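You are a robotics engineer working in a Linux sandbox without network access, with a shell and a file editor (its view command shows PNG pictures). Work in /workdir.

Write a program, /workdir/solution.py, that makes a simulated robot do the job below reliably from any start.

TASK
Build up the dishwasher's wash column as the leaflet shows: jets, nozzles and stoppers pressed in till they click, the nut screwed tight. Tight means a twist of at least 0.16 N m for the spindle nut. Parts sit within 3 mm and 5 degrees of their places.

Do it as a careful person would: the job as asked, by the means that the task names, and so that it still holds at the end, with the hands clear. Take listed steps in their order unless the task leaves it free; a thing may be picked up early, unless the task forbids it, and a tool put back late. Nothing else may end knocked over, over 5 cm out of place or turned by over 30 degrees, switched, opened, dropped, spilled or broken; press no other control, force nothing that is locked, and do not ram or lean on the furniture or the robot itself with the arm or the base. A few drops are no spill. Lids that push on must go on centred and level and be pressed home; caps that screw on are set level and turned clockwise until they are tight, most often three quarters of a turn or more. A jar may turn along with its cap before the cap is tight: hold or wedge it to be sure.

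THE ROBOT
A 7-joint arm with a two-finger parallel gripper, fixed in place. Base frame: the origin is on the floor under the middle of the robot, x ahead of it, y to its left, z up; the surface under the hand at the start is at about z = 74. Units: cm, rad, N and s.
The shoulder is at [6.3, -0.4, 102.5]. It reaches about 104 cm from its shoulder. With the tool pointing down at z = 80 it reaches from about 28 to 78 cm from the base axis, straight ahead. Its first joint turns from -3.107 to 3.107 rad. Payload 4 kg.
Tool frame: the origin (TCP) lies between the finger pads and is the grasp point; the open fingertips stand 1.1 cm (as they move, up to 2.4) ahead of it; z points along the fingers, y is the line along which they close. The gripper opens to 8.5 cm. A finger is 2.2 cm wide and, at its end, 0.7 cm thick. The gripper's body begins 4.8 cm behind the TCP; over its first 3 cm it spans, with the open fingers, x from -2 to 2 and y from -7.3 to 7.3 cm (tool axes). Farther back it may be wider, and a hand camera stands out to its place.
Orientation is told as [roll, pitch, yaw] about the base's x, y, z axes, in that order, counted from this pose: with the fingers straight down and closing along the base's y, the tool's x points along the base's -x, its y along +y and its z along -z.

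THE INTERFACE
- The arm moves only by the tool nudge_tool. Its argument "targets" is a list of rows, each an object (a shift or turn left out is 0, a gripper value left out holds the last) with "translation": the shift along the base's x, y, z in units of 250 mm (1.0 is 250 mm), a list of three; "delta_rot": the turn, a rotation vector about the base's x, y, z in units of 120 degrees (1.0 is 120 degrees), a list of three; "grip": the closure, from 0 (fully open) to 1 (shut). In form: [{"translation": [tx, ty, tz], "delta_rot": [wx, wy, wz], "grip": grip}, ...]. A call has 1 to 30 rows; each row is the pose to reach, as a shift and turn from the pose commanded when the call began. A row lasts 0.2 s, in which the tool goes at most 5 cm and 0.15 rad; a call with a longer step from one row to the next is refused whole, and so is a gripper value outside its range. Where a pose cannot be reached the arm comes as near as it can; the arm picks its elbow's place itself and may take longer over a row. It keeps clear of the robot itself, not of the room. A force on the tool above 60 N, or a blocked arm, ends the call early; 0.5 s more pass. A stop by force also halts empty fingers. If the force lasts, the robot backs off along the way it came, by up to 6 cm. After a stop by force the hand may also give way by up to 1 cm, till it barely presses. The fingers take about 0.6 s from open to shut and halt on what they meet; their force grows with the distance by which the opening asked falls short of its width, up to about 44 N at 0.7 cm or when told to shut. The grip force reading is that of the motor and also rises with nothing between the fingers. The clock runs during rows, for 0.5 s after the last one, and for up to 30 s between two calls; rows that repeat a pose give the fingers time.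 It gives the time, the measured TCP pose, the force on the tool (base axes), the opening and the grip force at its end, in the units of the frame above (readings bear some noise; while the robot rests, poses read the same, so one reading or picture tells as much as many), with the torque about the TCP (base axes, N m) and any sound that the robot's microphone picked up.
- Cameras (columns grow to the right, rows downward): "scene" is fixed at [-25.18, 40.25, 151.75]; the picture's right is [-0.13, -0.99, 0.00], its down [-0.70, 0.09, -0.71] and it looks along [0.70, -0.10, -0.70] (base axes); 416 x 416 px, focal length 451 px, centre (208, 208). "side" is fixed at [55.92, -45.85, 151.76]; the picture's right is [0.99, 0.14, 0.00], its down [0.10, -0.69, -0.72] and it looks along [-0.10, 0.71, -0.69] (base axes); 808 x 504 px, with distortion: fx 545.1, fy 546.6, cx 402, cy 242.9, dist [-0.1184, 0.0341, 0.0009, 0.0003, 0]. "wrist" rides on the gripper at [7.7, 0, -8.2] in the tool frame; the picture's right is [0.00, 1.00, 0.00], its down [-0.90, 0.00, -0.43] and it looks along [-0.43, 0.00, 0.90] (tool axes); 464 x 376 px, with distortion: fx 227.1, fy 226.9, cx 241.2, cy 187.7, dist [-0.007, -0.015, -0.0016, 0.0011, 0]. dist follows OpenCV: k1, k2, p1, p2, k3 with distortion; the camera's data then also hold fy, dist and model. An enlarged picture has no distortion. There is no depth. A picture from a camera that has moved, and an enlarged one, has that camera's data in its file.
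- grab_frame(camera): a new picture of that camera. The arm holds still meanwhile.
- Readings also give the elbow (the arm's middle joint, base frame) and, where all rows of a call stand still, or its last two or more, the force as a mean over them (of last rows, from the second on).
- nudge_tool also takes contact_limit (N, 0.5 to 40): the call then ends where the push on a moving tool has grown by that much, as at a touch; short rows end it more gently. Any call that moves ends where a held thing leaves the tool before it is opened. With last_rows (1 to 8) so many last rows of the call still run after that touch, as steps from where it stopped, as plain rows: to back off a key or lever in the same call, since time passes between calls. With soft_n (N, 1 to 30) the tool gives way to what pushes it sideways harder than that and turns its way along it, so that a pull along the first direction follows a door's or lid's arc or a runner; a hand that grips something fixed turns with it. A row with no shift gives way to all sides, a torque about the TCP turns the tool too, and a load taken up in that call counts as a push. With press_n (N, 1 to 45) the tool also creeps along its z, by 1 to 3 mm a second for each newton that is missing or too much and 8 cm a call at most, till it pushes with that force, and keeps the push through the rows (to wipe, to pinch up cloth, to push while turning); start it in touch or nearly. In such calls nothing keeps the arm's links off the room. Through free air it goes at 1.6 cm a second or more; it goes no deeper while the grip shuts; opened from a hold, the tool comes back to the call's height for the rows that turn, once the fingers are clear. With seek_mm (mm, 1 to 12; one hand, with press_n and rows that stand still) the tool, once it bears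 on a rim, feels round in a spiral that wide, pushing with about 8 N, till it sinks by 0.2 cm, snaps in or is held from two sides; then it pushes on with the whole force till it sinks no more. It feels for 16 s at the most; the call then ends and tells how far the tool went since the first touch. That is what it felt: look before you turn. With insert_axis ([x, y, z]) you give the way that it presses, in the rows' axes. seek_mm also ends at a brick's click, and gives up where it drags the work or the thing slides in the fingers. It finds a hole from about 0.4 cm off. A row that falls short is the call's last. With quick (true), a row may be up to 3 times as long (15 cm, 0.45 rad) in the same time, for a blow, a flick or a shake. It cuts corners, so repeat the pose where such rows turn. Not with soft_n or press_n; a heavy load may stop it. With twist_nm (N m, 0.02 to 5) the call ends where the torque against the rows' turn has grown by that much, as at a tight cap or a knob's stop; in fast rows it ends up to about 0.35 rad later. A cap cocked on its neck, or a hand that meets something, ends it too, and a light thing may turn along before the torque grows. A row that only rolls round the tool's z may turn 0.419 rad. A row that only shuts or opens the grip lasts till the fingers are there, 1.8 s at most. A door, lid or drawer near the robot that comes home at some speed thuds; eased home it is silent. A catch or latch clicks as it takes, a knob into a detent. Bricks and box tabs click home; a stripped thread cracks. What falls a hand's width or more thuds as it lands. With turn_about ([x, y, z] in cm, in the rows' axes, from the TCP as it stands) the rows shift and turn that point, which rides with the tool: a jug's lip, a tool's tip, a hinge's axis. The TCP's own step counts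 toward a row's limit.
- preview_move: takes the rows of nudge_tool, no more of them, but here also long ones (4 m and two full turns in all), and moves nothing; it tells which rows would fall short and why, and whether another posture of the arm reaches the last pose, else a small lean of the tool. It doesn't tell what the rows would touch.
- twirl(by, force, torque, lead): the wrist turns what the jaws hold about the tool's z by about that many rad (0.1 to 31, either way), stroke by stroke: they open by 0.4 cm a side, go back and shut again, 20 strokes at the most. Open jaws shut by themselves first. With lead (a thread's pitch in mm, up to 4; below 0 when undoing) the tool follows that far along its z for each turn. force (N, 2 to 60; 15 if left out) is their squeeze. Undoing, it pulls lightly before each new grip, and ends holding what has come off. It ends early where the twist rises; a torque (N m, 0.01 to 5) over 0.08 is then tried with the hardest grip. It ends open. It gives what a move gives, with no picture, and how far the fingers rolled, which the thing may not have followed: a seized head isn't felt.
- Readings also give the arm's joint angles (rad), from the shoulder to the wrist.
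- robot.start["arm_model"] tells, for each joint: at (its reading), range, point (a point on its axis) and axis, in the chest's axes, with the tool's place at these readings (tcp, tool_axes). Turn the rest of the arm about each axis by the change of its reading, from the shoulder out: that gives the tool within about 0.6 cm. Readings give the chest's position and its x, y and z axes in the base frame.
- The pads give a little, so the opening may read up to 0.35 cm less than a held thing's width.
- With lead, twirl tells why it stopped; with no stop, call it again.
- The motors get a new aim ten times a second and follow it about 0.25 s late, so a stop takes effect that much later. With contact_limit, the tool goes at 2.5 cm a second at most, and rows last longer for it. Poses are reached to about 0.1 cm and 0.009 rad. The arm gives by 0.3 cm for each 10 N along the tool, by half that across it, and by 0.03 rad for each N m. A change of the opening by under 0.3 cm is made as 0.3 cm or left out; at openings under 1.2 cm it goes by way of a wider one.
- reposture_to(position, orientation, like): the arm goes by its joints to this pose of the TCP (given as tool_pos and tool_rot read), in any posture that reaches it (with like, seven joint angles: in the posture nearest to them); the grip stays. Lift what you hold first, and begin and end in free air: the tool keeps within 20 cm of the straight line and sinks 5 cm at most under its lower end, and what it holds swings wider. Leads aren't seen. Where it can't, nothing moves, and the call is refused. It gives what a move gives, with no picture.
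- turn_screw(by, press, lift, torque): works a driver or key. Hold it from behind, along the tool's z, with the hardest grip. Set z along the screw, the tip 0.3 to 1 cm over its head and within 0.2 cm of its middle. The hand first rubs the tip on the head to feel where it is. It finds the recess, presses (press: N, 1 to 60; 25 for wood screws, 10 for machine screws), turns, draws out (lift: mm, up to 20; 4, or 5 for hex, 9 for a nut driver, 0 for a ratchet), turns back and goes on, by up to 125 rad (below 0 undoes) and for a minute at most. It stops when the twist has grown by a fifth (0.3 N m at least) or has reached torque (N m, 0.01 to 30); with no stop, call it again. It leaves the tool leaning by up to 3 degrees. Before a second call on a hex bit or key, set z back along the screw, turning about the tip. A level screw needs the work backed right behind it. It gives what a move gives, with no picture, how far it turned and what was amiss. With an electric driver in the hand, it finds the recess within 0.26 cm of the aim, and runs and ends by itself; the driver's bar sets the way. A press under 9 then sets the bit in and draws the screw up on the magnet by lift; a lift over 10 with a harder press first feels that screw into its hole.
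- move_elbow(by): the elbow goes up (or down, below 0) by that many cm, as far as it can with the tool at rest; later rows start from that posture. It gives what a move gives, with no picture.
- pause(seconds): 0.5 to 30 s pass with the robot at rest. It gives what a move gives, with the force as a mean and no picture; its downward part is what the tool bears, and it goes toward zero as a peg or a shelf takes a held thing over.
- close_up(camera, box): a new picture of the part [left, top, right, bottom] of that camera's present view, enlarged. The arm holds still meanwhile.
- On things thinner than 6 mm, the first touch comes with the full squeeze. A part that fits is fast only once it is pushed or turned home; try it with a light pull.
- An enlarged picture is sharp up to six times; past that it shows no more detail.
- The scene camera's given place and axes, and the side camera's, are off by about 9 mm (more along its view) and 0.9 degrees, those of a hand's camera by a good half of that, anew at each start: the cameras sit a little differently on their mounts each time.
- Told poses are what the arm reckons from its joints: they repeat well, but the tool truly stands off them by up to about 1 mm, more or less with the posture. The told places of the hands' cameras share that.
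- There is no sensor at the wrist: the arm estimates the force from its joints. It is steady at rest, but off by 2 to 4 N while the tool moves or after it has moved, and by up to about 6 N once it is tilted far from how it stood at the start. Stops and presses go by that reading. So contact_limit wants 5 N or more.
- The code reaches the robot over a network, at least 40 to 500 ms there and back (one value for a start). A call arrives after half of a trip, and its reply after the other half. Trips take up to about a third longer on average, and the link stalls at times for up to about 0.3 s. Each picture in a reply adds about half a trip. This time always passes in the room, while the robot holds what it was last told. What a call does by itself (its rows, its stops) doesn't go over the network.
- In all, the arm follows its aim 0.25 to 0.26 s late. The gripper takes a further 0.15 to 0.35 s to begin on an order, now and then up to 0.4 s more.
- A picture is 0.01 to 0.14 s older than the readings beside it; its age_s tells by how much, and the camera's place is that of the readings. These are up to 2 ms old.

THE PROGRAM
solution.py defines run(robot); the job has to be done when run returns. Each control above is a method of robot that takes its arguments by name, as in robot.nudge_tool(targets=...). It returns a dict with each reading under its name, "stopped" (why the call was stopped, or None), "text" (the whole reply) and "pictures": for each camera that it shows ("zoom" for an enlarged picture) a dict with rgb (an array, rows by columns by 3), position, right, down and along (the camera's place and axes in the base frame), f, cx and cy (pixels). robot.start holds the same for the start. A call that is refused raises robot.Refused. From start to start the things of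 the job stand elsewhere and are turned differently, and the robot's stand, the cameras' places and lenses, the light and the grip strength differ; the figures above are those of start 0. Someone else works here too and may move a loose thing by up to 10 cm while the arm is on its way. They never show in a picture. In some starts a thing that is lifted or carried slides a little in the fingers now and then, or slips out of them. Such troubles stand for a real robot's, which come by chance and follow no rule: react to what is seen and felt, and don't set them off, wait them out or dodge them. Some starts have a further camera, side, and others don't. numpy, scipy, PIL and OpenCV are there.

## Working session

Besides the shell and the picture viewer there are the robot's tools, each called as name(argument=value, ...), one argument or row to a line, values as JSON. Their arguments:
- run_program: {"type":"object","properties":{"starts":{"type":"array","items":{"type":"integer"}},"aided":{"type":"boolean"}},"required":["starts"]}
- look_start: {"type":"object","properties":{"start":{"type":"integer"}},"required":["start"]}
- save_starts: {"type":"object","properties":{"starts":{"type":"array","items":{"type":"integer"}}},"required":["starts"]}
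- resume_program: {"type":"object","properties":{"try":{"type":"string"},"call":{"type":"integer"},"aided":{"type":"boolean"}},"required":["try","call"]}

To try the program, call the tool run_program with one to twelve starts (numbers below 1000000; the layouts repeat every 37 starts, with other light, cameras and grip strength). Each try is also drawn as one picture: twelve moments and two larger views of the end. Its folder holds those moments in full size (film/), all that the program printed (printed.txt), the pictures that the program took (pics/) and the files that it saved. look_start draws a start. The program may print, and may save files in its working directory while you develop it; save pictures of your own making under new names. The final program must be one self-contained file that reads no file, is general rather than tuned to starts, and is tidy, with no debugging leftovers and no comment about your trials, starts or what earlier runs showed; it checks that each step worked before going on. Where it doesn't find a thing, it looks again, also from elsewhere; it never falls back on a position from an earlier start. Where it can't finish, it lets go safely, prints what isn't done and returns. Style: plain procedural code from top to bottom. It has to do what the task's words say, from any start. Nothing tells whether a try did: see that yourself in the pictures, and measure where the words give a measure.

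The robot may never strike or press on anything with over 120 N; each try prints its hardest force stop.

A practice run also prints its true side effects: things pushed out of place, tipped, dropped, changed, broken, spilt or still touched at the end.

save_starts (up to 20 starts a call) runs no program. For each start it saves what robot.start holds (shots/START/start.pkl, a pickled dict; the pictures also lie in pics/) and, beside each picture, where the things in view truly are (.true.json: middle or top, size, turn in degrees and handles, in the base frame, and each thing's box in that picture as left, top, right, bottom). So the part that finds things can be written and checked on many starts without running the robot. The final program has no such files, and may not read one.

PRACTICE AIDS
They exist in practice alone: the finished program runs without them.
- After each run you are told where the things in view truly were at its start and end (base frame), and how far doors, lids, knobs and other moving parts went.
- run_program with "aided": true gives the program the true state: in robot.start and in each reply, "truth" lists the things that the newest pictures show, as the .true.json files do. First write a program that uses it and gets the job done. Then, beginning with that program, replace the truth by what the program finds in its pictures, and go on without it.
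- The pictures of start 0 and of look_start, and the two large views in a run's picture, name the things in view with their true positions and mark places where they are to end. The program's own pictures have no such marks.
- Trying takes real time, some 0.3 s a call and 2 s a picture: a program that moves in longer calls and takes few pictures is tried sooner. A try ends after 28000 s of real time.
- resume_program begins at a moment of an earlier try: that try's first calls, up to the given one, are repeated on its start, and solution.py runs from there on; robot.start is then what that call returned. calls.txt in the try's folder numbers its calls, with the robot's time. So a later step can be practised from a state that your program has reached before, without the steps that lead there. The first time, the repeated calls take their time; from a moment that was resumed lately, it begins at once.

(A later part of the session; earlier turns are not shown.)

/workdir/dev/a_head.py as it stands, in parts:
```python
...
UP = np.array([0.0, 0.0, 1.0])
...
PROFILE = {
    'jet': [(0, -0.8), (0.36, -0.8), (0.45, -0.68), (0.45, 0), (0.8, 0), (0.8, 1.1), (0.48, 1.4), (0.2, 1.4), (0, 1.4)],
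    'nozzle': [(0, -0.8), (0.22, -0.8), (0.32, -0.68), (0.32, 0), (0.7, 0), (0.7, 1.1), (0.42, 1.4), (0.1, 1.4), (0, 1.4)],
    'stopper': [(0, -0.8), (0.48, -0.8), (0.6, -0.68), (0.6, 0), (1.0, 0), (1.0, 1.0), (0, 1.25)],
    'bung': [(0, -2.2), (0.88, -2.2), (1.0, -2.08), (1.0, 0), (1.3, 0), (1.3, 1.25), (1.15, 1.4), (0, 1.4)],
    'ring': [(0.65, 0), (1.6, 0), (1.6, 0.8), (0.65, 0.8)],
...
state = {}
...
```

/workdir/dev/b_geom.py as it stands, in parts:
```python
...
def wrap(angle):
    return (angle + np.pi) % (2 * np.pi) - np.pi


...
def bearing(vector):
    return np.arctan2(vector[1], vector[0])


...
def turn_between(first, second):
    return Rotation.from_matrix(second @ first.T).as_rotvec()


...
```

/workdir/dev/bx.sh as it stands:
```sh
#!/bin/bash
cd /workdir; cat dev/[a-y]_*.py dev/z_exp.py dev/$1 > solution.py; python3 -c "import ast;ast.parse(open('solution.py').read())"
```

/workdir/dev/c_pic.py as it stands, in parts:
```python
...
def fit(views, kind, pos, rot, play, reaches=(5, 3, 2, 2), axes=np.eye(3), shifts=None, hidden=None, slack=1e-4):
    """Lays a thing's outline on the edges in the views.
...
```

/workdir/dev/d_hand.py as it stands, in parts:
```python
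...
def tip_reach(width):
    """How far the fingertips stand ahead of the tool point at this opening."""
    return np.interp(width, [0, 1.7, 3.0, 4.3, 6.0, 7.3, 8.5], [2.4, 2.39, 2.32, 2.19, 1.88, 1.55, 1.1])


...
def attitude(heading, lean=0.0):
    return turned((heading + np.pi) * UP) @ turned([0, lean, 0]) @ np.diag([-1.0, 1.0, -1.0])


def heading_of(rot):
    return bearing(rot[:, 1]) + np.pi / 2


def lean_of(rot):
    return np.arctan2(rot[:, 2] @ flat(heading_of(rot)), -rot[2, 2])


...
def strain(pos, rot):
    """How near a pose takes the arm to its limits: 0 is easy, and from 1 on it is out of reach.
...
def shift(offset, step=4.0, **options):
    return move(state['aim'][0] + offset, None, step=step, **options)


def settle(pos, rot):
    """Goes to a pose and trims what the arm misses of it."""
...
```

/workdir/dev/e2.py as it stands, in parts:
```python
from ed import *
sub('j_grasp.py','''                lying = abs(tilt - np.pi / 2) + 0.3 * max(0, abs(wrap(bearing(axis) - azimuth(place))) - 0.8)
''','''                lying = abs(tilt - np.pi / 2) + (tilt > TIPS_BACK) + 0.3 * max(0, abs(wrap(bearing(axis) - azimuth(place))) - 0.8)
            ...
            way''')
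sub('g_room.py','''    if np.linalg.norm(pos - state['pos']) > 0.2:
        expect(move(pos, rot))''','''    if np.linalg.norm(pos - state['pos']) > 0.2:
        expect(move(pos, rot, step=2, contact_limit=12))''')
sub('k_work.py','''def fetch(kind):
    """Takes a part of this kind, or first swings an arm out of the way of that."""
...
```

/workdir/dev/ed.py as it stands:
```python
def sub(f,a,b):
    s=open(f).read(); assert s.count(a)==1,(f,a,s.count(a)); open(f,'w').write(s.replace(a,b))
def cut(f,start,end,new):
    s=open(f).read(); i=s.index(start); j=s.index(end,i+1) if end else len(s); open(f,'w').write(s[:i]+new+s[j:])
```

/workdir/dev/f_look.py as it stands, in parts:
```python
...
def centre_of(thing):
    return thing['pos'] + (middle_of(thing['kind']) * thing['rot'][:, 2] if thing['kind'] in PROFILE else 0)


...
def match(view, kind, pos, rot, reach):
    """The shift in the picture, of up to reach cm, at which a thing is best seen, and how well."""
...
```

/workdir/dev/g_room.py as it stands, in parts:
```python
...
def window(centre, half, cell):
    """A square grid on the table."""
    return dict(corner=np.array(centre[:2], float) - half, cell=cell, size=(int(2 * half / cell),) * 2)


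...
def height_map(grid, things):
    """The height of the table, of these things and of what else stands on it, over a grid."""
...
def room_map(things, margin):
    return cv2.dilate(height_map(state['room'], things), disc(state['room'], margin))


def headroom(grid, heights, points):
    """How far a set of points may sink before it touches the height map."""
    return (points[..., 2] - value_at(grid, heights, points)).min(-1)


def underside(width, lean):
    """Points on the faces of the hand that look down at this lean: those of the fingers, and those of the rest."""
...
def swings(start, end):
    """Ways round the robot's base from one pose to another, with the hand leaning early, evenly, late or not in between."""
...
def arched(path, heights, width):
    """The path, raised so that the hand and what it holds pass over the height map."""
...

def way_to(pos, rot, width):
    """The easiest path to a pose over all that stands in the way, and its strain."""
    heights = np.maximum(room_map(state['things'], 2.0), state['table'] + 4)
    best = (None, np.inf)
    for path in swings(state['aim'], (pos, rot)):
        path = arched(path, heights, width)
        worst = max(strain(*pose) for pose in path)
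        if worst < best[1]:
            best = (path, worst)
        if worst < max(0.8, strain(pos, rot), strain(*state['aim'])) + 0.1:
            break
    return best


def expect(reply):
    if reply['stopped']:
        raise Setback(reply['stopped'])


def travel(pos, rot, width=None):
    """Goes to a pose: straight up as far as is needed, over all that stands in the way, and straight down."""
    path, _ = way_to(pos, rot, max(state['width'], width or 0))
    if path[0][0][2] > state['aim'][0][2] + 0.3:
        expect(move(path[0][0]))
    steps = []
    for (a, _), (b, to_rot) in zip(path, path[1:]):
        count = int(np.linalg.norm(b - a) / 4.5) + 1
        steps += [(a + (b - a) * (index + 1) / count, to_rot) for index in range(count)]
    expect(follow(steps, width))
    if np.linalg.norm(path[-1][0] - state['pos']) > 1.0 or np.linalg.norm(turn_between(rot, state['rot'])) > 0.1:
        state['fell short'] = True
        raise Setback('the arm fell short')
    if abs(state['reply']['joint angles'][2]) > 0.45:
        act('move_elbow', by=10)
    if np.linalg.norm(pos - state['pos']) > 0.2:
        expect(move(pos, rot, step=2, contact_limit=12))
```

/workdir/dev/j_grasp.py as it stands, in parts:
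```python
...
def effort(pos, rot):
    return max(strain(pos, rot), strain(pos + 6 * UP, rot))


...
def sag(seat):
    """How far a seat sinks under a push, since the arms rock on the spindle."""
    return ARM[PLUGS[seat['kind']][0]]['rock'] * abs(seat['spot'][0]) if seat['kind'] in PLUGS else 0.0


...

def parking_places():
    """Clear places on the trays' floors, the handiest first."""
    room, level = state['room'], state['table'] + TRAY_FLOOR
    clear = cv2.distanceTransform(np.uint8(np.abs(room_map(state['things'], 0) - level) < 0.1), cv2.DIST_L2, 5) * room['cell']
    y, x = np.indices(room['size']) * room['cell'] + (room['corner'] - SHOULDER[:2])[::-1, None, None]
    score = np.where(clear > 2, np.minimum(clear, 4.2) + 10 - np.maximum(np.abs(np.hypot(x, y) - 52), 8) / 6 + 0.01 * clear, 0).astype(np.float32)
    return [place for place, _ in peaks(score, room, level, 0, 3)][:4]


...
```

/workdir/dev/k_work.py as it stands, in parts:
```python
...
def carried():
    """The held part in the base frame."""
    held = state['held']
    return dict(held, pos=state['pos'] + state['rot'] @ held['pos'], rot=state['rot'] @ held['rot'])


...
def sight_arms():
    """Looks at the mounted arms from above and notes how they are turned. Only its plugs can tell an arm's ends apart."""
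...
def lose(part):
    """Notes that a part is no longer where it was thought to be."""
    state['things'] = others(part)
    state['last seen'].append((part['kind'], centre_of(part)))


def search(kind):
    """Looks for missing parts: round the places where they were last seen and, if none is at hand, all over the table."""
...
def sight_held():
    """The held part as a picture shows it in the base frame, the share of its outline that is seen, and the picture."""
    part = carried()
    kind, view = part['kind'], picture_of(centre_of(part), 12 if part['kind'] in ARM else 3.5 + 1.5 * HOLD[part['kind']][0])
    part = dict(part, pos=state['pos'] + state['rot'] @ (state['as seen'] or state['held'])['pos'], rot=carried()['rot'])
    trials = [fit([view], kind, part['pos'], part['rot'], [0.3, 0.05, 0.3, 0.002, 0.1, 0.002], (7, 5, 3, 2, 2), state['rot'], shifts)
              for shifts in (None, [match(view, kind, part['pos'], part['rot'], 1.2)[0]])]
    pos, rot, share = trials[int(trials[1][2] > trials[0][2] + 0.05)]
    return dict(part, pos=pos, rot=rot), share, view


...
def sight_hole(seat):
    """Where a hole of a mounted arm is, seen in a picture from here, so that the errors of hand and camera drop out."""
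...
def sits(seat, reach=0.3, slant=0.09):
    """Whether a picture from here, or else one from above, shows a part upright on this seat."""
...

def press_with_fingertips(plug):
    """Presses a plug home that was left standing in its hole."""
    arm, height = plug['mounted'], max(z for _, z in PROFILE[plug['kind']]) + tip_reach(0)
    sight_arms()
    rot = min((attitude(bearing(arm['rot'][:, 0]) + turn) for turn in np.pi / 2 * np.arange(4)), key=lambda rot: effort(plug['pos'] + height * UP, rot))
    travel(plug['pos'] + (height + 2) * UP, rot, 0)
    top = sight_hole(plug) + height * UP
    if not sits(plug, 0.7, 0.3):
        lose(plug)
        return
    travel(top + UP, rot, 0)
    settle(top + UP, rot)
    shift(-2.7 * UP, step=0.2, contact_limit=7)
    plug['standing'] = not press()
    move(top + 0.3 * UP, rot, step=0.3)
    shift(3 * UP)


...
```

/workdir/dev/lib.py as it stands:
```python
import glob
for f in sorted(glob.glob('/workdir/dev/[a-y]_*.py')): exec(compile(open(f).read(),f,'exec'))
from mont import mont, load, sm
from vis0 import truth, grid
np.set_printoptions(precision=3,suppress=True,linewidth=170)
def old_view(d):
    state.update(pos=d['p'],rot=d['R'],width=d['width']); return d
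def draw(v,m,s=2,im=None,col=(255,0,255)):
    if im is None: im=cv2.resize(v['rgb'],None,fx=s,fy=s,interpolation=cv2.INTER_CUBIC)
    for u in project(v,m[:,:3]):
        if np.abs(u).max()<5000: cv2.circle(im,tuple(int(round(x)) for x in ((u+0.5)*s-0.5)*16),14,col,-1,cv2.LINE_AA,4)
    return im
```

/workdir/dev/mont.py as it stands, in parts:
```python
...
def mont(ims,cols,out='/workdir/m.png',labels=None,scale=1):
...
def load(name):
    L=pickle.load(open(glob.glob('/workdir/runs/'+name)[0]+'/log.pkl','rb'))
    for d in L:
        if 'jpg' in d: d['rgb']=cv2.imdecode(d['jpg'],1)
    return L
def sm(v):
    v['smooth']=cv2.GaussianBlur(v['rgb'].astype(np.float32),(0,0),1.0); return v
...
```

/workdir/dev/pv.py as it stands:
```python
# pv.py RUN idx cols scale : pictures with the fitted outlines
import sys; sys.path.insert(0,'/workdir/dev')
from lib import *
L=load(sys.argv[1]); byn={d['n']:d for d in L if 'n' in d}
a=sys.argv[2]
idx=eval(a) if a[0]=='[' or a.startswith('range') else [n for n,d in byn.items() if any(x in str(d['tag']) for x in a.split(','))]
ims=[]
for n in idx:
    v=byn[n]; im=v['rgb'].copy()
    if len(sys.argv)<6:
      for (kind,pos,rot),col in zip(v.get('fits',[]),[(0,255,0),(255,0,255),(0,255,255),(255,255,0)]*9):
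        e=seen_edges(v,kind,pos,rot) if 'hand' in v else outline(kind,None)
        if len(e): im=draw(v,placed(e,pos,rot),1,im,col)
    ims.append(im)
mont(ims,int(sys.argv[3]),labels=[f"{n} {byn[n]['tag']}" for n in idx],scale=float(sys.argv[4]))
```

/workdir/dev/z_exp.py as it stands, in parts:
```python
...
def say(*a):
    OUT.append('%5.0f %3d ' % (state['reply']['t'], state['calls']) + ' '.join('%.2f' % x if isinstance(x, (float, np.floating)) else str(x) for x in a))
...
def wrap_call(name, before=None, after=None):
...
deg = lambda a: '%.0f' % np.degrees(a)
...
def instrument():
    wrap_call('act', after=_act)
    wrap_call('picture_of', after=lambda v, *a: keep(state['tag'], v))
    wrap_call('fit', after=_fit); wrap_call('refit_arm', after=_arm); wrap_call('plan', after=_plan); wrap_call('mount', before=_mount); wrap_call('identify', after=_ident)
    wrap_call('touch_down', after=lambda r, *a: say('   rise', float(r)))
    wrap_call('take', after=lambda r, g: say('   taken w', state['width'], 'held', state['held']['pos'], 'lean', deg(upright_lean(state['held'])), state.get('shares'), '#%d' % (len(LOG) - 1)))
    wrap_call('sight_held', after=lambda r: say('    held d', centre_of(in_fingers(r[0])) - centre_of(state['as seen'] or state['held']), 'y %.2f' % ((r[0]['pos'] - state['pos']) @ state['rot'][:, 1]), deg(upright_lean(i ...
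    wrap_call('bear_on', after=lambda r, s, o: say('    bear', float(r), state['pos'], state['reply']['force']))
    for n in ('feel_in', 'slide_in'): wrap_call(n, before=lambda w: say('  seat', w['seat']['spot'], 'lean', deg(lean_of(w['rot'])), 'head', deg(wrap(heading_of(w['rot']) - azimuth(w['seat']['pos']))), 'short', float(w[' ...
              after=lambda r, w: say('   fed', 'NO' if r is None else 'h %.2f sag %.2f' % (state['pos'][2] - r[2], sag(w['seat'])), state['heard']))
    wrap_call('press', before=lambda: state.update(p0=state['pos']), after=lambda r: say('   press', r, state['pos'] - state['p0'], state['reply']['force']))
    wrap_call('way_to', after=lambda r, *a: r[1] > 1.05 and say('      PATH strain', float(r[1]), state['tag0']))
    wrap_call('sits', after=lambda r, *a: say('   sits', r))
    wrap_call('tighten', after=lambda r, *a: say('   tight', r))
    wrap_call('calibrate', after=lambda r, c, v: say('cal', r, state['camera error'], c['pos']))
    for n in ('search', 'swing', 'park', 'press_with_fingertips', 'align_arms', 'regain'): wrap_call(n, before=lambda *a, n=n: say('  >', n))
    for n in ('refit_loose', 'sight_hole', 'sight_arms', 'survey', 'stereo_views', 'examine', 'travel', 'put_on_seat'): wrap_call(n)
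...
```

```bash
cd /workdir/dev; sed -n '/MOUNT bung/,/MOUNT cup/p' ../runs/032_start77/out.txt | cut -c1-170; awk '$2>=480 && $2<=590' ../runs/032_start77/out.txt | cut -c1-150 | grep -v -E "bear|held d|fit "
```

```text
  192 153 MOUNT bung
  192 153   > search
  192 153   plan bung seat [77.32 16.46 76.27] tilt 0 lean -15 -15 head 137 w 2.60 4.00 cost 0.55 0.24 short 0.06 
  195 155     fit refit_loose bung share 0.93 d [0.04 0.14 0.18] turn [ 0. -0.  0.] #74
  200 160     held d [-0.13  0.    0.1 ] y -0.00 1 [0.45, 0.48] #75
  202 161    taken w 2.48 held [0.58 0.   2.45] lean -14 [0.45, 0.48] #75
  202 161   seat [ 0.  -4.7  0. ] lean -14 head -123 short 0.02
  218 167     held d [-0.11  0.    0.02] y -0.02 5 [0.6, 0.36] #76
  218 167 !! SETBACK in feel_in the bung has slid in the fingers [49.38 25.74 83.28] w 2.48 [0.541, 0.644, 0.216, 1.754, -0.548, 0.726, -1.58] #77
  218 167   > regain
  219 168   seat [ 0.  -4.7  0. ] lean -10 head -133 short 0.00
  225 172     held d [-0.01  0.    0.  ] y -0.02 0 [0.63, 0.63] #77
  231 176    .feel_in 7 p [49.41, 25.83, 81.64] F [-1.1, 1.8, 0.7] w 2.48 31.00 stop stopped in row 6: the force on the tool changed by 
  244 177    seek  | stopped in row 2: it sank and bears again, or is held from two sides; the commanded pose is now the measured one [49.52, 26.31, 80.12]
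  244 177    fed h 0.55 sag 0.00 
  248 181     fit sits bung share 0.31 d [-0.02  0.02 -0.05] turn [-1. -1.  0.] #78
  248 181     fit sits bung share 0.34 d [-0.01  0.11  0.25] turn [-2. -0.  0.] #78
  250 184     fit sits bung share 0.65 d [0.02 0.15 0.69] turn [-4.  1. -0.] #79
  250 184     fit sits bung share 0.65 d [0.02 0.15 0.74] turn [-4.  1. -0.] #79
  250 184    sits False
  250 184   > search
  254 190   identify bung [49.43 26.02 77.06] share 0.57 [49.46 25.94 77.41] [0.03 0.08 1.  ] #82
  260 194   identify bung [49.63 26.22 75.16] share 0.65 [49.43 25.79 77.56] [0.04 0.19 0.98] #84
  267 200   identify bung [49.43 26.02 77.06] share 0.66 [49.45 25.95 77.44] [0.02 0.1  0.99] #87
  271 204   identify bung [49.43 26.02 75.16] share 0.47 [49.59 25.87 77.53] [-0.06  0.15  0.99] #89
  275 208   identify bung [49.45 25.76 76.66] share 0.51 [49.65 25.88 77.28] [-0.13  0.17  0.98] #91
  275 208   plan bung PARK [49.65 25.88 76.94] tilt 12 lean -15 -26 head -113 w 2.72 3.52 cost 1.67 0.39 short  
  283 211     fit refit_loose bung share 0.22 d [-0.07  0.15  0.27] turn [ 0.  0. -3.] #92
  283 211 !! SETBACK in take the bung is not where it was [49.66 25.42 83.32] w 3.56 [0.471, 0.663, 0.157, 1.71, -0.515, 0.782, -1.429] #93
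  283 211   > regain
  285 212   > search
  290 219   identify bung [49.43 26.02 77.06] share 0.60 [49.45 26.05 77.34] [0.03 0.02 1.  ] #95
  296 223   identify bung [49.43 26.02 75.16] share 0.69 [49.49 25.8  77.55] [0.03 0.18 0.98] #97
  303 229   identify bung [49.63 26.02 77.06] share 0.64 [49.45 25.93 77.31] [0.03 0.1  0.99] #100
  307 233   identify bung [49.43 26.02 75.16] share 0.53 [49.51 25.82 77.37] [-0.01  0.2   0.98] #102
  307 233   plan bung PARK [49.51 25.82 76.93] tilt 12 lean -15 -26 head -117 w 2.60 4.00 cost 0.54 0.52 short  
  314 236     fit refit_loose bung share 0.49 d [-0.08  0.03  0.48] turn [ 0.  0. -5.] #103
  314 236 !! SETBACK in take the bung has moved [49.47 25.44 83.1 ] w 4.00 [0.478, 0.658, 0.157, 1.728, -0.511, 0.756, -1.489] #104
  314 236   > regain
  316 237   > search
  316 237   plan bung PARK [49.41 26.27 76.93] tilt 12 lean -15 -26 head -123 w 2.60 4.00 cost 0.70 0.63 short  
  323 241     fit refit_loose bung share 0.48 d [ 0.04 -0.42  0.49] turn [ 0.  0. -3.] #104
  328 244    rise 0.03
  332 248    taken w 2.48 held [-0.12  0.    2.48] lean -27 [0.36, 0.63, 0.63] #104
  332 248   > park
  349 259   identify bung [39.11 39.19 76.83] share 0.85 [39.25 39.22 76.46] [-0.01 -0.01  1.  ] #106
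  349 259   > search
  349 259   plan bung seat [39.25 39.22 76.28] tilt 1 lean -10 -10 head 100 w 2.60 4.00 cost 0.46 0.17 short 0.06 
  356 262     fit refit_loose bung share 0.81 d [0.01 0.01 0.06] turn [-0.  0. -0.] #107
  362 268     held d [-0.32  0.    0.25] y -0.02 2 [0.59, 0.57] #108
  364 269    taken w 2.48 held [-0.06  0.    2.45] lean -7 [0.63, 0.59, 0.57] #108
  364 269   seat [ 0.  -4.7  0. ] lean -7 head -133 short 0.18
  376 275     held d [ 0.03  0.   -0.05] y -0.02 3 [0.66, 0.66] #109
  379 277    .feel_in 7 p [49.28, 25.37, 81.64] F [1.9, -0.2, -1.0] w 2.48 31.40 stop stopped in row 6: the force on the tool changed by 
  385 278    seek  | stopped in row 2: it sank and bears again, or is held from two sides; the commanded pose is now the measured one [49.3, 25.56, 79.58]
  385 278    fed h 0.11 sag 0.00 
  388 282     fit sits bung share 0.88 d [-0.06 -0.02  0.07] turn [ 0. -0. -0.] #110
  388 282    sits True
  388 282 MOUNT cup
  697 481     arm wash arm share 0.70 d [-0.07  0.01  0.  ] dyaw -0.61 off 28.79 #151
  700 483    .slide_in 6 p [61.74, 25.24, 83.56] F [1.4, -0.9, 0.3] w 1.59 31.60 stop stopped in row 8: the force on the tool changed by 
  707 489     arm wash arm share 0.39 d [-0.   -0.01 -0.  ] dyaw 1.93 off 30.72 #153
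  712 493     arm wash arm share 0.84 d [-0.18 -0.15 -0.01] dyaw 2.72 off 31.51 #154
  712 493 !! SETBACK in sight_hole the wash arm has turned [ 50.29  18.22 104.15] w 1.59 [-0.353, 0.349, -0.312, 1.834, -0.888, 1.035, 1.925] #155
  712 493   > regain
  714 494   seat [10.  0.  0.] lean 80 head 62 short 0.00
  718 498     arm wash arm share 0.72 d [-0.1   0.02  0.  ] dyaw -0.95 off 30.56 #156
  721 500    .slide_in 6 p [61.74, 25.46, 83.39] F [0.8, -2.6, -0.9] w 1.59 31.30 stop stopped in row 9: the force on the tool changed by 
  728 506     arm wash arm share 0.38 d [-0.   -0.01 -0.  ] dyaw 1.43 off 31.99 #158
  731 509     arm wash arm share 0.90 d [-0.14 -0.14 -0.02] dyaw 2.18 off 32.75 #159
  731 509 !! SETBACK in sight_hole the wash arm has turned [ 50.31  18.14 104.15] w 1.59 [-0.358, 0.354, -0.309, 1.836, -0.899, 1.045, 1.939] #160
  731 509   > regain
  733 510   seat [10.  0.  0.] lean 80 head 62 short 0.00
  737 514     arm wash arm share 0.80 d [-0.11  0.02  0.  ] dyaw -0.97 off 31.77 #161
  743 517    .slide_in 6 p [61.73, 25.8, 83.28] F [2.9, -1.4, -1.3] w 1.59 32.10 stop stopped in row 9: the force on the tool changed by 
  747 519    fed h -0.33 sag 0.50 
  755 527    press False [ 0.05  0.39 -0.54] [-5.0, -3.1, 38.6]
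  761 530   > press_with_fingertips
  763 532     arm wash arm share 0.83 d [-0.11 -0.07 -0.01] dyaw -0.52 off 31.25 #162
  769 535     arm wash arm share 0.98 d [ 0.    0.01 -0.01] dyaw 0.16 off 31.41 #163
  769 536    sits True
  774 540    .press_with_fingertips 7 p [62.4, 27.38, 84.95] F [1.6, -1.3, 1.5] w 0.00 22.00 stop stopped in row 11: the force on the tool changed b 
  778 543    .press  p [62.42, 27.54, 84.71] F [-3.0, -0.7, 17.9] w 0.00 21.30 stop  snap
  778 543    press True [ 0.02  0.16 -0.24] [-3.0, -0.7, 17.9]
  780 545 MOUNT jet
  780 545   > search
  780 545   plan jet seat [29.31 34.43 75.26] tilt 90 lean -10 80 head -48 w 1.60 2.40 cost 1.18 0.87 short 0 
  785 548 !! SETBACK in take the jet has moved [30.58 34.57 80.57] w 2.40 [0.979, 0.675, 0.176, 1.787, -0.305, 0.843, -0.49] #167
  785 548   > regain
  787 549   > search
  787 549   plan jet seat [29.15 34.83 75.26] tilt 90 lean -10 80 head -48 w 1.60 2.04 cost 1.43 0.87 short 0 
  795 555    rise 0.02
  798 559    taken w 1.59 held [-1.29  0.    2.03] lean 80 [0.92, 0.81, 0.81] #168
  798 559   seat [5.2 0.  0. ] lean 80 head 59 short 0.00
  807 565     arm wash arm share 0.59 d [-0.09  0.02  0.  ] dyaw -1.39 off 30.02 #170
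  811 568     arm wash arm share 0.85 d [-0.14 -0.07 -0.01] dyaw -0.49 off 30.92 #171
  811 568 !! SETBACK in sight_hole the wash arm has turned [ 50.31  18.21 104.09] w 1.57 [-0.305, 0.34, -0.248, 1.841, -0.913, 1.049, 1.948] #172
  811 568   > regain
  813 569   seat [5.2 0.  0. ] lean 80 head 59 short 0.00
  816 573     arm wash arm share 0.61 d [-0.1   0.02  0.  ] dyaw -0.78 off 30.14 #173
  820 575    .slide_in 6 p [56.96, 26.46, 83.51] F [2.3, -0.7, -0.2] w 1.57 31.50 stop stopped in row 8: the force on the tool changed by 
  824 577    fed h -0.07 sag 0.26 
  826 579    .press  p [57.53, 26.41, 82.64] F [-2.0, -2.3, 11.8] w 1.57 31.60 stop  snap
  826 579    press True [-0.06  0.09 -0.36] [-2.0, -2.3, 11.8]
  830 582 MOUNT jet
  830 582   > search
  830 582   plan jet PARK [39.16 43.85 75.26] tilt 90 lean 0 0 head 51 w 1.60 2.40 cost 0.23 0.20 short  
  836 586 !! SETBACK in take the jet has moved [39.14 44.   80.53] w 2.57 [1.084, 0.824, 0.283, 1.445, -0.26, 0.909, 1.089] #176
  836 586   > regain
  838 587   > search
  838 587   plan jet PARK [39.68 43.89 75.26] tilt 90 lean 0 0 head 51 w 1.60 3.00 cost 0.04 0.43 short  
```

```bash
cd /workdir/dev; python3 pv.py 032_start77 "[74,75,76,77,78,79,82,151,153,156,170,173]" 4 0.8
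```

```text
(no output)
```

View /workdir/m.png

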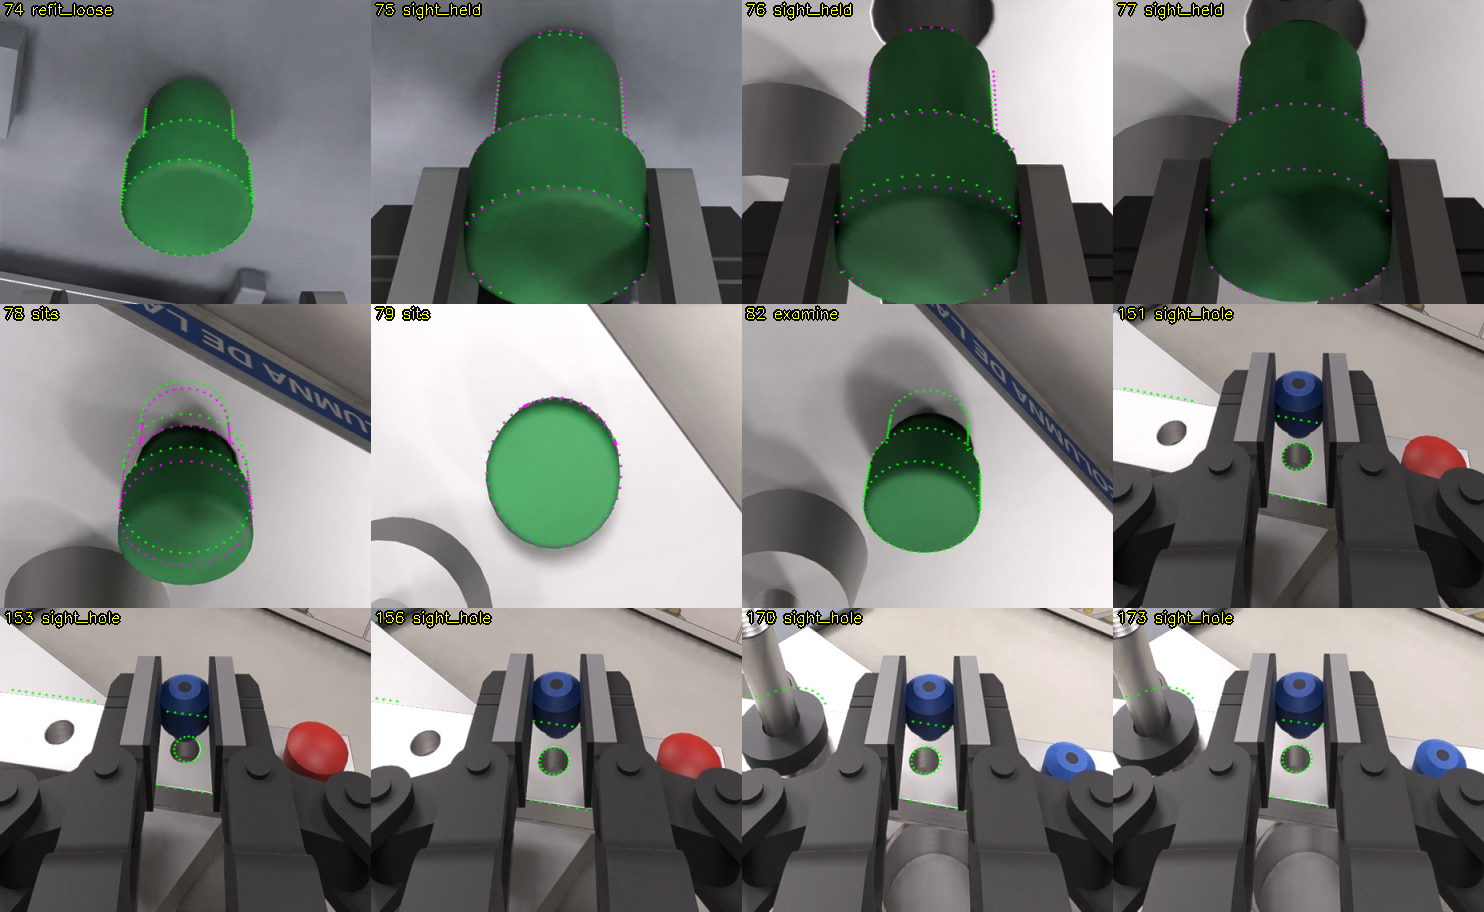

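```bash
cd /workdir/runs; grep -h -B1 "has slid" 02[5-9]*/out.txt 03*/out.txt | grep -v "^--" | cut -c1-105 | paste - - | awk '{$1="";$2="";print}' | sed 's/!! SETBACK in//; s/has slid.*//' ; echo; python3 - <<'EOF'
import glob,re,collections,numpy as np
D=collections.defaultdict(list)
for f in glob.glob('027*/out.txt')+glob.glob('03[12]*/out.txt'):
    L=open(f).read().split('\n'); kind=None
    for i,l in enumerate(L):
        if 'MOUNT' in l: kind=l.split('MOUNT ')[1]
        m=re.search(r'held d \[(.*?)\] y \S+ (\S+)',l)
        if m and 'taken' not in L[i+1] and 'has slid' not in L[i+1]:
            d=np.array(m[1].split(),float); D[kind].append([abs(d[0]),abs(d[2]),abs(float(m[2]))])
for k,v in D.items(): print(k,len(v),np.percentile(v,90,0).round(2),np.max(v,0))
EOF
```

```text
  held d [0.06 0. 0.23] y -0.00 0 [0.64, 0.87] #151 901 571  feel_in the rinse arm 
  held d [0.09 0. 0.32] y -0.00 0 [0.64, 0.9] #152 904 574  feel_in the rinse arm 
  held d [0.02 0. 0.17] y -0.00 0 [1.0, 0.98] #102 392 293  slide_in the stopper 
  held d [-0.14 0. 0.11] y 0.02 5 [0.62, 0.62] #76 246 166  feel_in the bung 
  held d [0.01 0. 0.26] y 0.01 -0 [0.86, 0.85] #96 356 259  feel_in the wash arm 
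  held d [-0.04 0. -0.18] y -0.00 -0 [0.19, 0.95] #148 803 527  slide_in the jet 
  held d [-0.02 0. 0.58] y -0.02 6 [0.71, 0.7] #168 988 642  feel_in the rinse arm 
  held d [-0.18 0. -0.02] y -0.00 0 [0.22, 0.88] #202 1296 841  slide_in the nozzle 
  held d [0.01 0. 0.34] y 0.00 -0 [0.9, 0.9] #96 365 262  feel_in the wash arm 
  held d [-0.11 0. 0.02] y -0.02 5 [0.6, 0.36] #76 218 167  feel_in the bung 
  held d [-0.06 0. 0.37] y 0.01 -0 [0.25, 0.59] #76 242 173  feel_in the bung 
  held d [-0.2 0. 0.27] y 0.00 1 [0.79, 0.79] #166 1043 681  feel_in the rinse arm 

bung 38 [0.09 0.08 2.  ] [0.12 0.13 4.  ]
cup 72 [0.05 0.07 0.  ] [0.13 0.11 1.  ]
ring 66 [0.01 0.01 0.  ] [0.02 0.03 0.  ]
wash arm 37 [0.03 0.03 0.  ] [0.05 0.05 1.  ]
stopper 75 [0.02 0.02 0.  ] [0.05 0.13 1.  ]
jet 186 [0.03 0.04 0.  ] [0.1  0.16 4.  ]
bush 31 [0.01 0.01 0.  ] [0.11 0.19 1.  ]
rinse arm 31 [0.11 0.14 1.  ] [0.13 0.17 2.  ]
nozzle 158 [0.03 0.04 0.  ] [0.07 0.07 1.  ]
nut 30 [0.08 0.08 1.  ] [0.14 0.14 1.  ]
```

```bash
cd /workdir/dev; cat > t41.py <<'EOF'
from lib import *
import pickle,sys
for f in sys.argv[1:]:
    L=load(f)
    for d in L:
        if d['tag']!='sight_held' or d['held']['kind'] not in ('bung',): continue
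        old_view(d); state['held']=d['held']; state['as seen']=None; view=sm(d)
        part=carried(); kind=part['kind']; sh=[match(view, kind, part['pos'], part['rot'], 1.2)[0]]
        out=[]
        for turn,shifts in ((0.002,None),(0.002,sh),(0.1,None),(0.1,sh)):
            pos,rot,share=fit([view], kind, part['pos'], part['rot'], [0.3, 0.05, 0.3, 0.002, turn, 0.002], (7, 5, 3, 2, 2), state['rot'], shifts)
            dd=(centre_of(dict(part,pos=pos,rot=rot))-centre_of(part))@state['rot']
            out.append('%.2f (%5.2f %5.2f %4.1f)'%(share,dd[0],dd[2],np.degrees(turn_between(part['rot'],rot)@state['rot'][:,1])))
        print(f,d['n'],' | '.join(out),flush=True)
EOF
ls ../runs | grep -E "^(032)" | OMP_NUM_THREADS=1 xargs -P 2 -n 1 python3 t41.py 2>&1 | sort
```

```text
032_start15 75 0.49 (-0.06  0.05 -0.0) | 0.49 (-0.06  0.05 -0.0) | 0.58 (-0.15  0.11 -1.8) | 0.55 (-0.15  0.11 -1.8)
032_start15 76 0.42 (-0.09  0.13 -0.0) | 0.42 (-0.09  0.13 -0.0) | 0.45 (-0.09  0.12 -0.9) | 0.46 (-0.09  0.12 -0.9)
032_start38 81 0.43 (-0.11  0.05 -0.0) | 0.43 (-0.11  0.05 -0.0) | 0.54 (-0.24  0.15 -4.6) | 0.59 (-0.24  0.16 -3.8)
032_start38 82 0.61 (-0.10  0.15 -0.0) | 0.62 (-0.10  0.15 -0.0) | 0.60 (-0.10  0.15  0.1) | 0.60 (-0.10  0.15  0.1)
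032_start39 79 0.46 (-0.02 -0.01  0.0) | 0.48 (-0.01 -0.02  0.0) | 0.45 (-0.08  0.11  0.6) | 0.47 (-0.01 -0.01  0.2)
032_start39 80 0.47 (-0.01  0.01 -0.0) | 0.47 (-0.02  0.01 -0.0) | 0.50 (-0.02  0.01 -0.4) | 0.48 (-0.02  0.01 -0.5)
032_start41 75 0.42 (-0.04 -0.00  0.0) | 0.38 (-0.11  0.11  0.0) | 0.47 (-0.13  0.07 -1.6) | 0.48 (-0.12  0.06 -1.6)
032_start41 76 0.55 (-0.04  0.06 -0.0) | 0.55 (-0.04  0.06 -0.0) | 0.49 (-0.01  0.04  0.5) | 0.53 ( 0.01  0.04  1.5)
032_start74 75 0.48 (-0.07  0.07 -0.0) | 0.47 (-0.07  0.07 -0.0) | 0.58 (-0.06  0.02 -1.4) | 0.58 (-0.06  0.02 -1.5)
032_start74 76 0.51 (-0.06  0.08  0.0) | 0.54 (-0.07  0.09  0.0) | 0.55 (-0.05  0.06 -0.3) | 0.55 (-0.07  0.10  0.3)
032_start77 108 0.50 (-0.11  0.11  0.0) | 0.49 (-0.14  0.14  0.0) | 0.57 (-0.31  0.25 -2.4) | 0.58 (-0.31  0.25 -2.4)
032_start77 109 0.45 (-0.01  0.09 -0.0) | 0.45 (-0.01  0.09 -0.0) | 0.67 (-0.11  0.15 -3.1) | 0.67 (-0.11  0.15 -3.1)
032_start77 75 0.46 (-0.18  0.20 -0.0) | 0.39 (-0.06  0.00  0.0) | 0.45 (-0.13  0.09 -0.9) | 0.49 (-0.05  0.02  0.9)
032_start77 76 0.33 (-0.01 -0.02 -0.0) | 0.33 (-0.01 -0.02 -0.0) | 0.34 (-0.02  0.02  1.3) | 0.34 (-0.02  0.02  1.3)
032_start77 77 0.63 (-0.05  0.08 -0.0) | 0.63 (-0.05  0.08 -0.0) | 0.64 (-0.05  0.08 -0.4) | 0.64 (-0.05  0.08 -0.4)
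032_start79 77 0.42 (-0.10  0.04  0.0) | 0.43 (-0.11  0.05  0.0) | 0.61 (-0.12  0.04 -1.0) | 0.63 (-0.12  0.04 -1.0)
032_start79 78 0.59 (-0.04  0.05 -0.0) | 0.59 (-0.04  0.05 -0.0) | 0.61 (-0.03  0.04 -0.1) | 0.62 (-0.03  0.04 -0.1)
032_start80 75 0.43 (-0.08  0.11 -0.0) | 0.43 (-0.05  0.05  0.0) | 0.44 (-0.08  0.04 -1.2) | 0.44 (-0.08  0.05 -1.2)
032_start80 76 0.49 (-0.03  0.05 -0.0) | 0.48 (-0.03  0.05 -0.0) | 0.50 (-0.02  0.03 -0.4) | 0.50 (-0.02  0.03 -0.4)
032_start84 75 0.57 (-0.09  0.02  0.0) | 0.51 (-0.11  0.04  0.0) | 0.60 (-0.10  0.04  0.4) | 0.60 (-0.10  0.04  0.5)
032_start84 76 0.60 (-0.09  0.12 -0.0) | 0.56 (-0.06  0.07 -0.0) | 0.58 (-0.09  0.11 -0.1) | 0.53 (-0.06  0.06 -0.2)
032_start85 75 0.53 (-0.08  0.05 -0.0) | 0.53 (-0.08  0.05 -0.0) | 0.54 (-0.08  0.04 -0.2) | 0.52 (-0.08  0.04 -0.2)
032_start85 76 0.19 ( 0.16 -0.23  0.0) | 0.58 (-0.08  0.39  0.0) | 0.22 ( 0.06  0.04  2.6) | 0.59 (-0.08  0.39  0.1)
032_start85 77 0.55 (-0.04  0.05  0.0) | 0.50 (-0.05  0.06  0.0) | 0.55 (-0.05  0.07  0.3) | 0.53 (-0.05  0.07  0.2)
032_start86 75 0.71 (-0.08 -0.00 -0.0) | 0.76 (-0.08  0.00 -0.0) | 0.68 (-0.07 -0.02 -0.3) | 0.74 (-0.07 -0.00  0.0)
032_start86 76 0.71 (-0.03  0.04 -0.0) | 0.71 (-0.03  0.04 -0.0) | 0.71 (-0.04  0.04 -0.0) | 0.73 (-0.08  0.08 -0.0)
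032_start87 75 0.39 (-0.03  0.10 -0.0) | 0.38 (-0.02  0.10 -0.0) | 0.54 (-0.10  0.12 -2.9) | 0.55 (-0.10  0.12 -2.9)
032_start87 76 0.41 (-0.06  0.12 -0.0) | 0.41 (-0.06  0.12 -0.0) | 0.62 (-0.15  0.21 -3.1) | 0.60 (-0.15  0.21 -3.0)
```

```bash
cd /workdir/dev; cat > e3.py <<'EOF'
from ed import *
sub('k_work.py','''    """The held part as a picture shows it in the base frame, the share of its outline that is seen, and the picture."""
''','''    """The held part as a picture shows it in the base frame, the share of its outline that is seen, and the picture.

    A slight turn in the fingers is believed only where the outline is clear.
    """
''')
cut('k_work.py','''    trials = [fit([view], kind, part['pos'], part['rot'], [0.3, 0.05, 0.3, 0.002, 0.1''','''    return dict(part, pos=pos, rot=rot), share, view''','''    for turn in (0.1, 0.002):
        near, far = (fit([view], kind, part['pos'], part['rot'], [0.3, 0.05, 0.3, 0.002, turn, 0.002], (7, 5, 3, 2, 2), state['rot'], shifts)
                     for shifts in (None, [match(view, kind, part['pos'], part['rot'], 1.2)[0]]))
        pos, rot, share = far if far[2] > near[2] + 0.05 else near
        if share > 0.7 or np.linalg.norm(turn_between(part['rot'], rot)) > 0.12:
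            break
''')
cut('k_work.py','''def press_with_fingertips(plug):''','''    shift(-2.7 * UP''','''def press_with_fingertips(plug):
    """Presses a plug home that was left standing in its hole."""
    sight_arms()
    offset, rot = pressing(plug)
    travel(plug['pos'] + offset + 2 * UP, rot, 0)
    top = sight_hole(plug) + offset
    if not sits(plug, 0.7, 0.3):
        lose(plug)
        return
    travel(top + UP, rot, 0)
    settle(top + UP, rot)
''')
sub('j_grasp.py','''def parking_places():''','''def pressing(plug):
    """The hand's place, told from the plug's, and its attitude for pressing on a plug with the shut fingertips."""
    heights, top, found = room_map(state['things'], 0.6), max(z for _, z in PROFILE[plug['kind']]) * UP, []
    for lean in (0, -0.2, 0.2, 0.4, 0.6):
        for heading in np.arange(18) * np.pi / 9:
            rot = attitude(heading, lean)
            offset = top - rot @ [-np.sign(lean), 0, tip_reach(0)]
            room = headroom(state['room'], heights, underside(0, lean)[1] @ rot.T + plug['pos'] + offset) - sag(plug)
            load = effort(plug['pos'] + offset, rot)
            found.append((load ** 2 + 2 * abs(lean) + 9 * (load >= 1 or room < 0.2), offset, rot))
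    return min(found, key=lambda way: way[0])[1:]


def parking_places():''')
cut('g_room.py','''def way_to(pos''','''def expect(''','''def way_to(pos, rot, width):
    """The easiest path to a pose over all that stands in the way. It passes things closely only where the arm's reach demands it."""
    least, best = np.inf, None
    for margin in (2.0, 0.8):
        heights = np.maximum(room_map(state['things'], margin), state['table'] + 4)
        for path in swings(state['aim'], (pos, rot)):
            path = arched(path, heights, width)
            worst = max(strain(*pose) for pose in path)
            if worst < max(0.8, strain(pos, rot), strain(*state['aim'])) + 0.1:
                return path
            if worst + (margin < 2) < least:
                least, best = worst + (margin < 2), path
    return best


''')
sub('g_room.py',"path, _ = way_to(pos","path = way_to(pos")
sub('z_exp.py',"""after=lambda r, *a: r[1] > 1.05 and say('      PATH strain', float(r[1]), state['tag0']))""","""after=lambda r, *a: max(strain(*q) for q in r) > 1.05 and say('      PATH strain', float(max(strain(*q) for q in r)), state['tag0']))""")
sub('z_exp.py',"""    wrap_call('sits', after""","""    wrap_call('pressing', after=lambda r, p: say('   pressing', p['spot'], 'lean', deg(lean_of(r[1])), 'head', deg(wrap(heading_of(r[1]) - bearing(p['mounted']['rot'] @ p['spot']))), 'load', float(effort(p['pos'] + r[0], r[1]))))
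    wrap_call('trim_clutter', before=lambda p: say('  > TRIM'))
    wrap_call('sits', after""")
EOF
python3 e3.py; sed -n '/def way_to/,/^def expect/p' g_room.py; awk '$2>=650 && $2<=682' ../runs/032_start85/out.txt | cut -c1-150;  awk '$2>=790 && $2<=815' ../runs/032_start85/out.txt | cut -c1-150; cat > t42.py <<'EOF'
from lib import *
import pickle,sys
L=load('032_start85'); S=[d for d in L if d['tag']=='state']
d=[d for d in S if d['kind']=='rinse arm'][0]
state.update(d['state']); state['clutter']=state['bulky']=S[-1]['clutter']
g=window(state['column']['pos'],60,0.2); h=height_map(g,state['things'])
mont([cv2.applyColorMap(np.uint8(np.clip((h-74)*12,0,255)),cv2.COLORMAP_TURBO)[::-1,:,::-1],cv2.imread('/workdir/runs/032_start85/film/'+sorted(__import__('os').listdir('/workdir/runs/032_start85/film'))[0])[...,::-1]],2)
EOF
python3 t42.py
```

```text
def way_to(pos, rot, width):
    """The easiest path to a pose over all that stands in the way. It passes things closely only where the arm's reach demands it."""
    least, best = np.inf, None
    for margin in (2.0, 0.8):
        heights = np.maximum(room_map(state['things'], margin), state['table'] + 4)
        for path in swings(state['aim'], (pos, rot)):
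            path = arched(path, heights, width)
            worst = max(strain(*pose) for pose in path)
            if worst < max(0.8, strain(pos, rot), strain(*state['aim'])) + 0.1:
                return path
            if worst + (margin < 2) < least:
                least, best = worst + (margin < 2), path
    return best


def expect(reply):
  975 651     held d [ 0.01  0.   -0.  ] y -0.01 -0 [0.93, 0.93] #161
  980 654    .feel_in 7 p [49.32, 38.24, 89.32] F [-2.2, -2.2, 1.7] w 2.35 30.90 stop stopped in row 4: the force on the tool changed by 
  986 655    seek  | stopped in row 2: it sank and bears again, or is held from two sides; the commanded pose is now the measured one [49.22, 38.13, 8
  986 655    fed h -0.03 sag 0.00 
  990 659     fit sits bush share 0.75 d [0.03 0.01 0.17] turn [0. 0. 0.] #162
  990 659    sits True
  990 659 MOUNT rinse arm
  990 659   > search
  990 659   plan rinse arm seat [73.22 16.62 76.49] tilt 1 lean 10 10 head 31 w 2.30 3.70 cost 0.57 0.04 short 0 
  990 659       PATH strain 9.00 take
  994 661 !! SETBACK in travel the arm fell short [ 72.44  17.8  107.8 ] w 3.67 [0.222, 1.044, 0.077, 0.038, -0.168, 1.913, 0.52] #164
  994 661   > regain
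 1001 664       joints reposture_to regain [0.246, 0.457, -0.021, 1.026, 0.005, 1.656, 1.567] [54.25, 12.98, 112.01] lean 0 from 0.08
 1001 664   > search
 1001 664   plan rinse arm seat [73.22 16.62 76.49] tilt 1 lean -5 -5 head -149 w 2.30 3.70 cost 0.61 0.04 short 0 
 1001 664       PATH strain 9.00 take
 1006 665 !! SETBACK in travel the arm fell short [ 66.18  15.25 109.53] w 3.67 [0.216, 0.974, -0.037, 0.126, -0.026, 2.066, -1.079] #164
 1006 665   > regain
 1011 668       joints reposture_to regain [0.269, 0.463, 0.045, 1.018, -0.021, 1.667, -1.553] [54.47, 12.29, 112.06] lean -0 from -0.04
 1011 668   > search
 1011 668   plan rinse arm seat [73.22 16.62 76.49] tilt 1 lean 30 30 head 31 w 2.30 3.70 cost 1.20 0.24 short 0 
 1029 672     fit refit_loose rinse arm share 0.89 d [ 0.   -0.    0.05] turn [-0.  0. -0.] #164
 1036 677     held d [ 0.01  0.   -0.01] y 0.01 1 [0.79, 0.79] #165
 1037 678    taken w 2.21 held [-0.46  0.    1.52] lean 31 [0.93, 0.79, 0.79] #165
 1037 678   seat [0.  0.  8.2] lean 31 head -45 short 0.00
 1043 681     held d [-0.2   0.    0.27] y 0.00 1 [0.79, 0.79] #166
 1043 681 !! SETBACK in feel_in the rinse arm has slid in the fingers [49.01 38.29 92.56] w 2.21 [1.21, 0.579, 0.37, 1.662, 0.412, 0.663, -1.283] #167
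 1043 681   > regain
 1044 682   seat [0.  0.  8.2] lean 32 head -45 short 0.00
 1205 790   > press_with_fingertips
 1209 792     arm rinse arm share 0.91 d [-0.04  0.    0.  ] dyaw -0.94 off -1.87 #187
 1209 792     arm wash arm share 0.90 d [-0.05  0.02 -0.  ] dyaw -0.21 off -27.09 #187
 1213 794     arm rinse arm share 0.97 d [ 0.  0. -0.] dyaw 0.03 off -1.84 #188
 1213 795     fit sits nozzle share 0.90 d [ 0.02 -0.01  0.18] turn [-0.  2.  0.] #189
 1213 795    sits True
 1220 799    .press_with_fingertips 7 p [62.3, 37.07, 88.36] F [1.3, 0.7, 3.0] w 0.00 21.20 stop stopped in row 13: the force on the tool changed b 
 1222 800    .press  p [62.3, 37.12, 88.02] F [-0.3, -1.5, 10.5] w 0.00 21.30 stop  snap
 1222 800    press True [ 0.    0.05 -0.34] [-0.3, -1.5, 10.5]
 1224 802 MOUNT nozzle
 1224 802   > search
 1224 802   plan nozzle PARK [79.52  6.07 74.69] tilt 90 lean -15 -10 head -127 w 2.29 3.69 cost 0.79 0.28 short  
 1224 802       PATH strain 9.00 take
 1229 803 !! SETBACK in travel the arm fell short [67.31 30.92 97.64] w 3.67 [0.492, 1.192, 0.213, 0.03, -0.152, 1.925, 1.393] #191
 1229 803   > regain
 1235 806       joints reposture_to regain [0.476, 0.456, 0.026, 1.028, -0.016, 1.653, 1.583] [50.67, 22.5, 112.01] lean 0 from 0.21
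 1235 806   > search
 1235 806   plan nozzle PARK [79.56 29.67 75.09] tilt 90 lean 20 0 head -2 w 2.20 3.60 cost 0.80 0.07 short  
 1241 809     fit refit_loose nozzle share 0.91 d [0.42 0.15 0.16] turn [0. 0. 0.] #191
 1247 812    rise 0.03
 1250 815    taken w 2.21 held [-0.56  0.31  1.9 ] lean -173 [0.82, 0.82, 0.82] #191
 1250 815   > park
```

View /workdir/m.png

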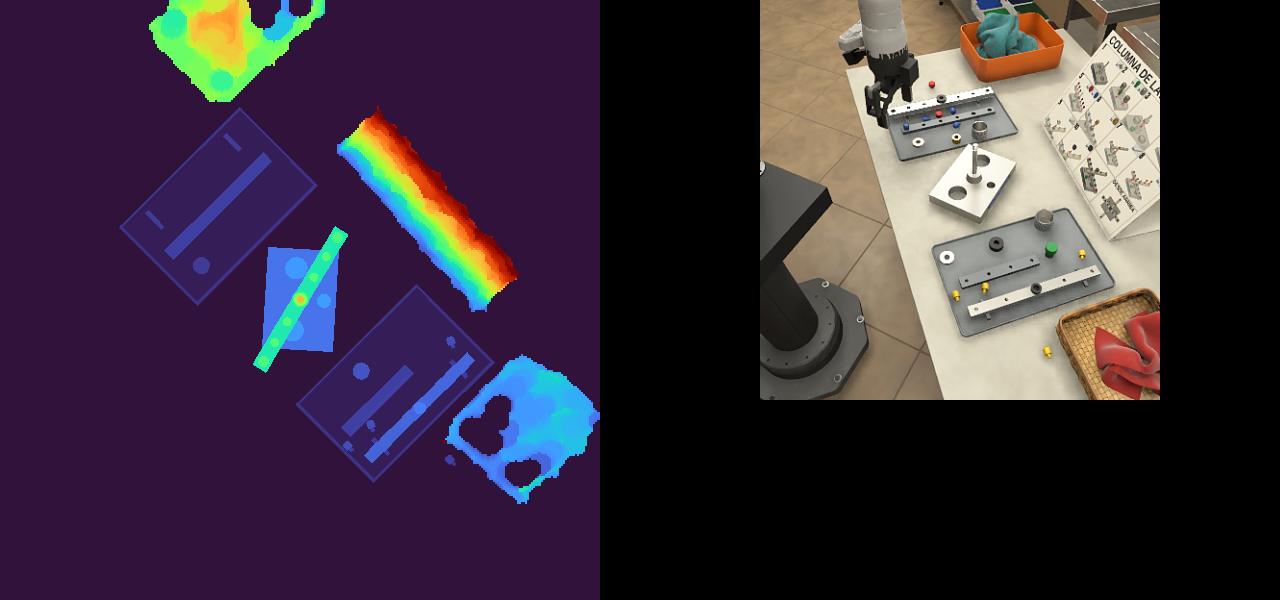

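```bash
cd /workdir/dev; cat > t43.py <<'EOF'
from lib import *
import pickle,sys
for f in sorted(glob.glob('/workdir/runs/027*')+glob.glob('/workdir/runs/03[12]*')):
    L=pickle.load(open(f+'/log.pkl','rb')); h=L[-1]['clutter']; room=L[-1]['state']['room']
    g=np.minimum(h,cv2.medianBlur(h,5)+6)
    n,lab,st,c=cv2.connectedComponentsWithStats(np.uint8(cv2.dilate(np.uint8(h-g>3),np.ones((5,5),np.uint8))))
    out=[]
    for i in range(1,n):
        m=(lab==i)&(h-g>3); xy=room['corner']+c[i]*room['cell']
        near=cv2.dilate(np.uint8(m),np.ones((11,11),np.uint8))>0
        if h[m].max()-g[near].max()>3: out.append('(%.0f,%.0f) n%d %.0f->%.0f'%(*xy,m.sum(),h[m].max()-74,g[near].max()-74))
    print(f[-12:],out)
EOF
python3 t43.py
```

```text
s/027_start0 []
/027_start11 []
/027_start12 []
/027_start13 []
/027_start14 []
s/027_start3 []
s/027_start4 []
s/027_start5 []
s/027_start6 ['(63,74) n3 34->28']
s/027_start7 ['(77,56) n5 34->28']
s/027_start8 []
s/027_start9 ['(47,57) n2 34->6']
/031_start15 []
/031_start16 []
/031_start17 ['(47,69) n3 34->16']
/031_start18 ['(85,20) n3 34->10', '(60,78) n6 34->28']
/031_start19 ['(102,-21) n6 22->17']
/031_start38 ['(40,89) n3 16->6']
/031_start39 []
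/031_start41 []
/031_start44 ['(50,62) n4 20->6']
/031_start46 []
/031_start47 ['(79,59) n2 34->28']
s/031_start8 []
/032_start15 []
/032_start38 []
/032_start39 []
/032_start41 []
/032_start74 []
/032_start77 []
/032_start79 ['(93,36) n6 34->28']
/032_start80 []
/032_start84 []
/032_start85 ['(78,10) n3 34->6']
/032_start86 []
/032_start87 []
```

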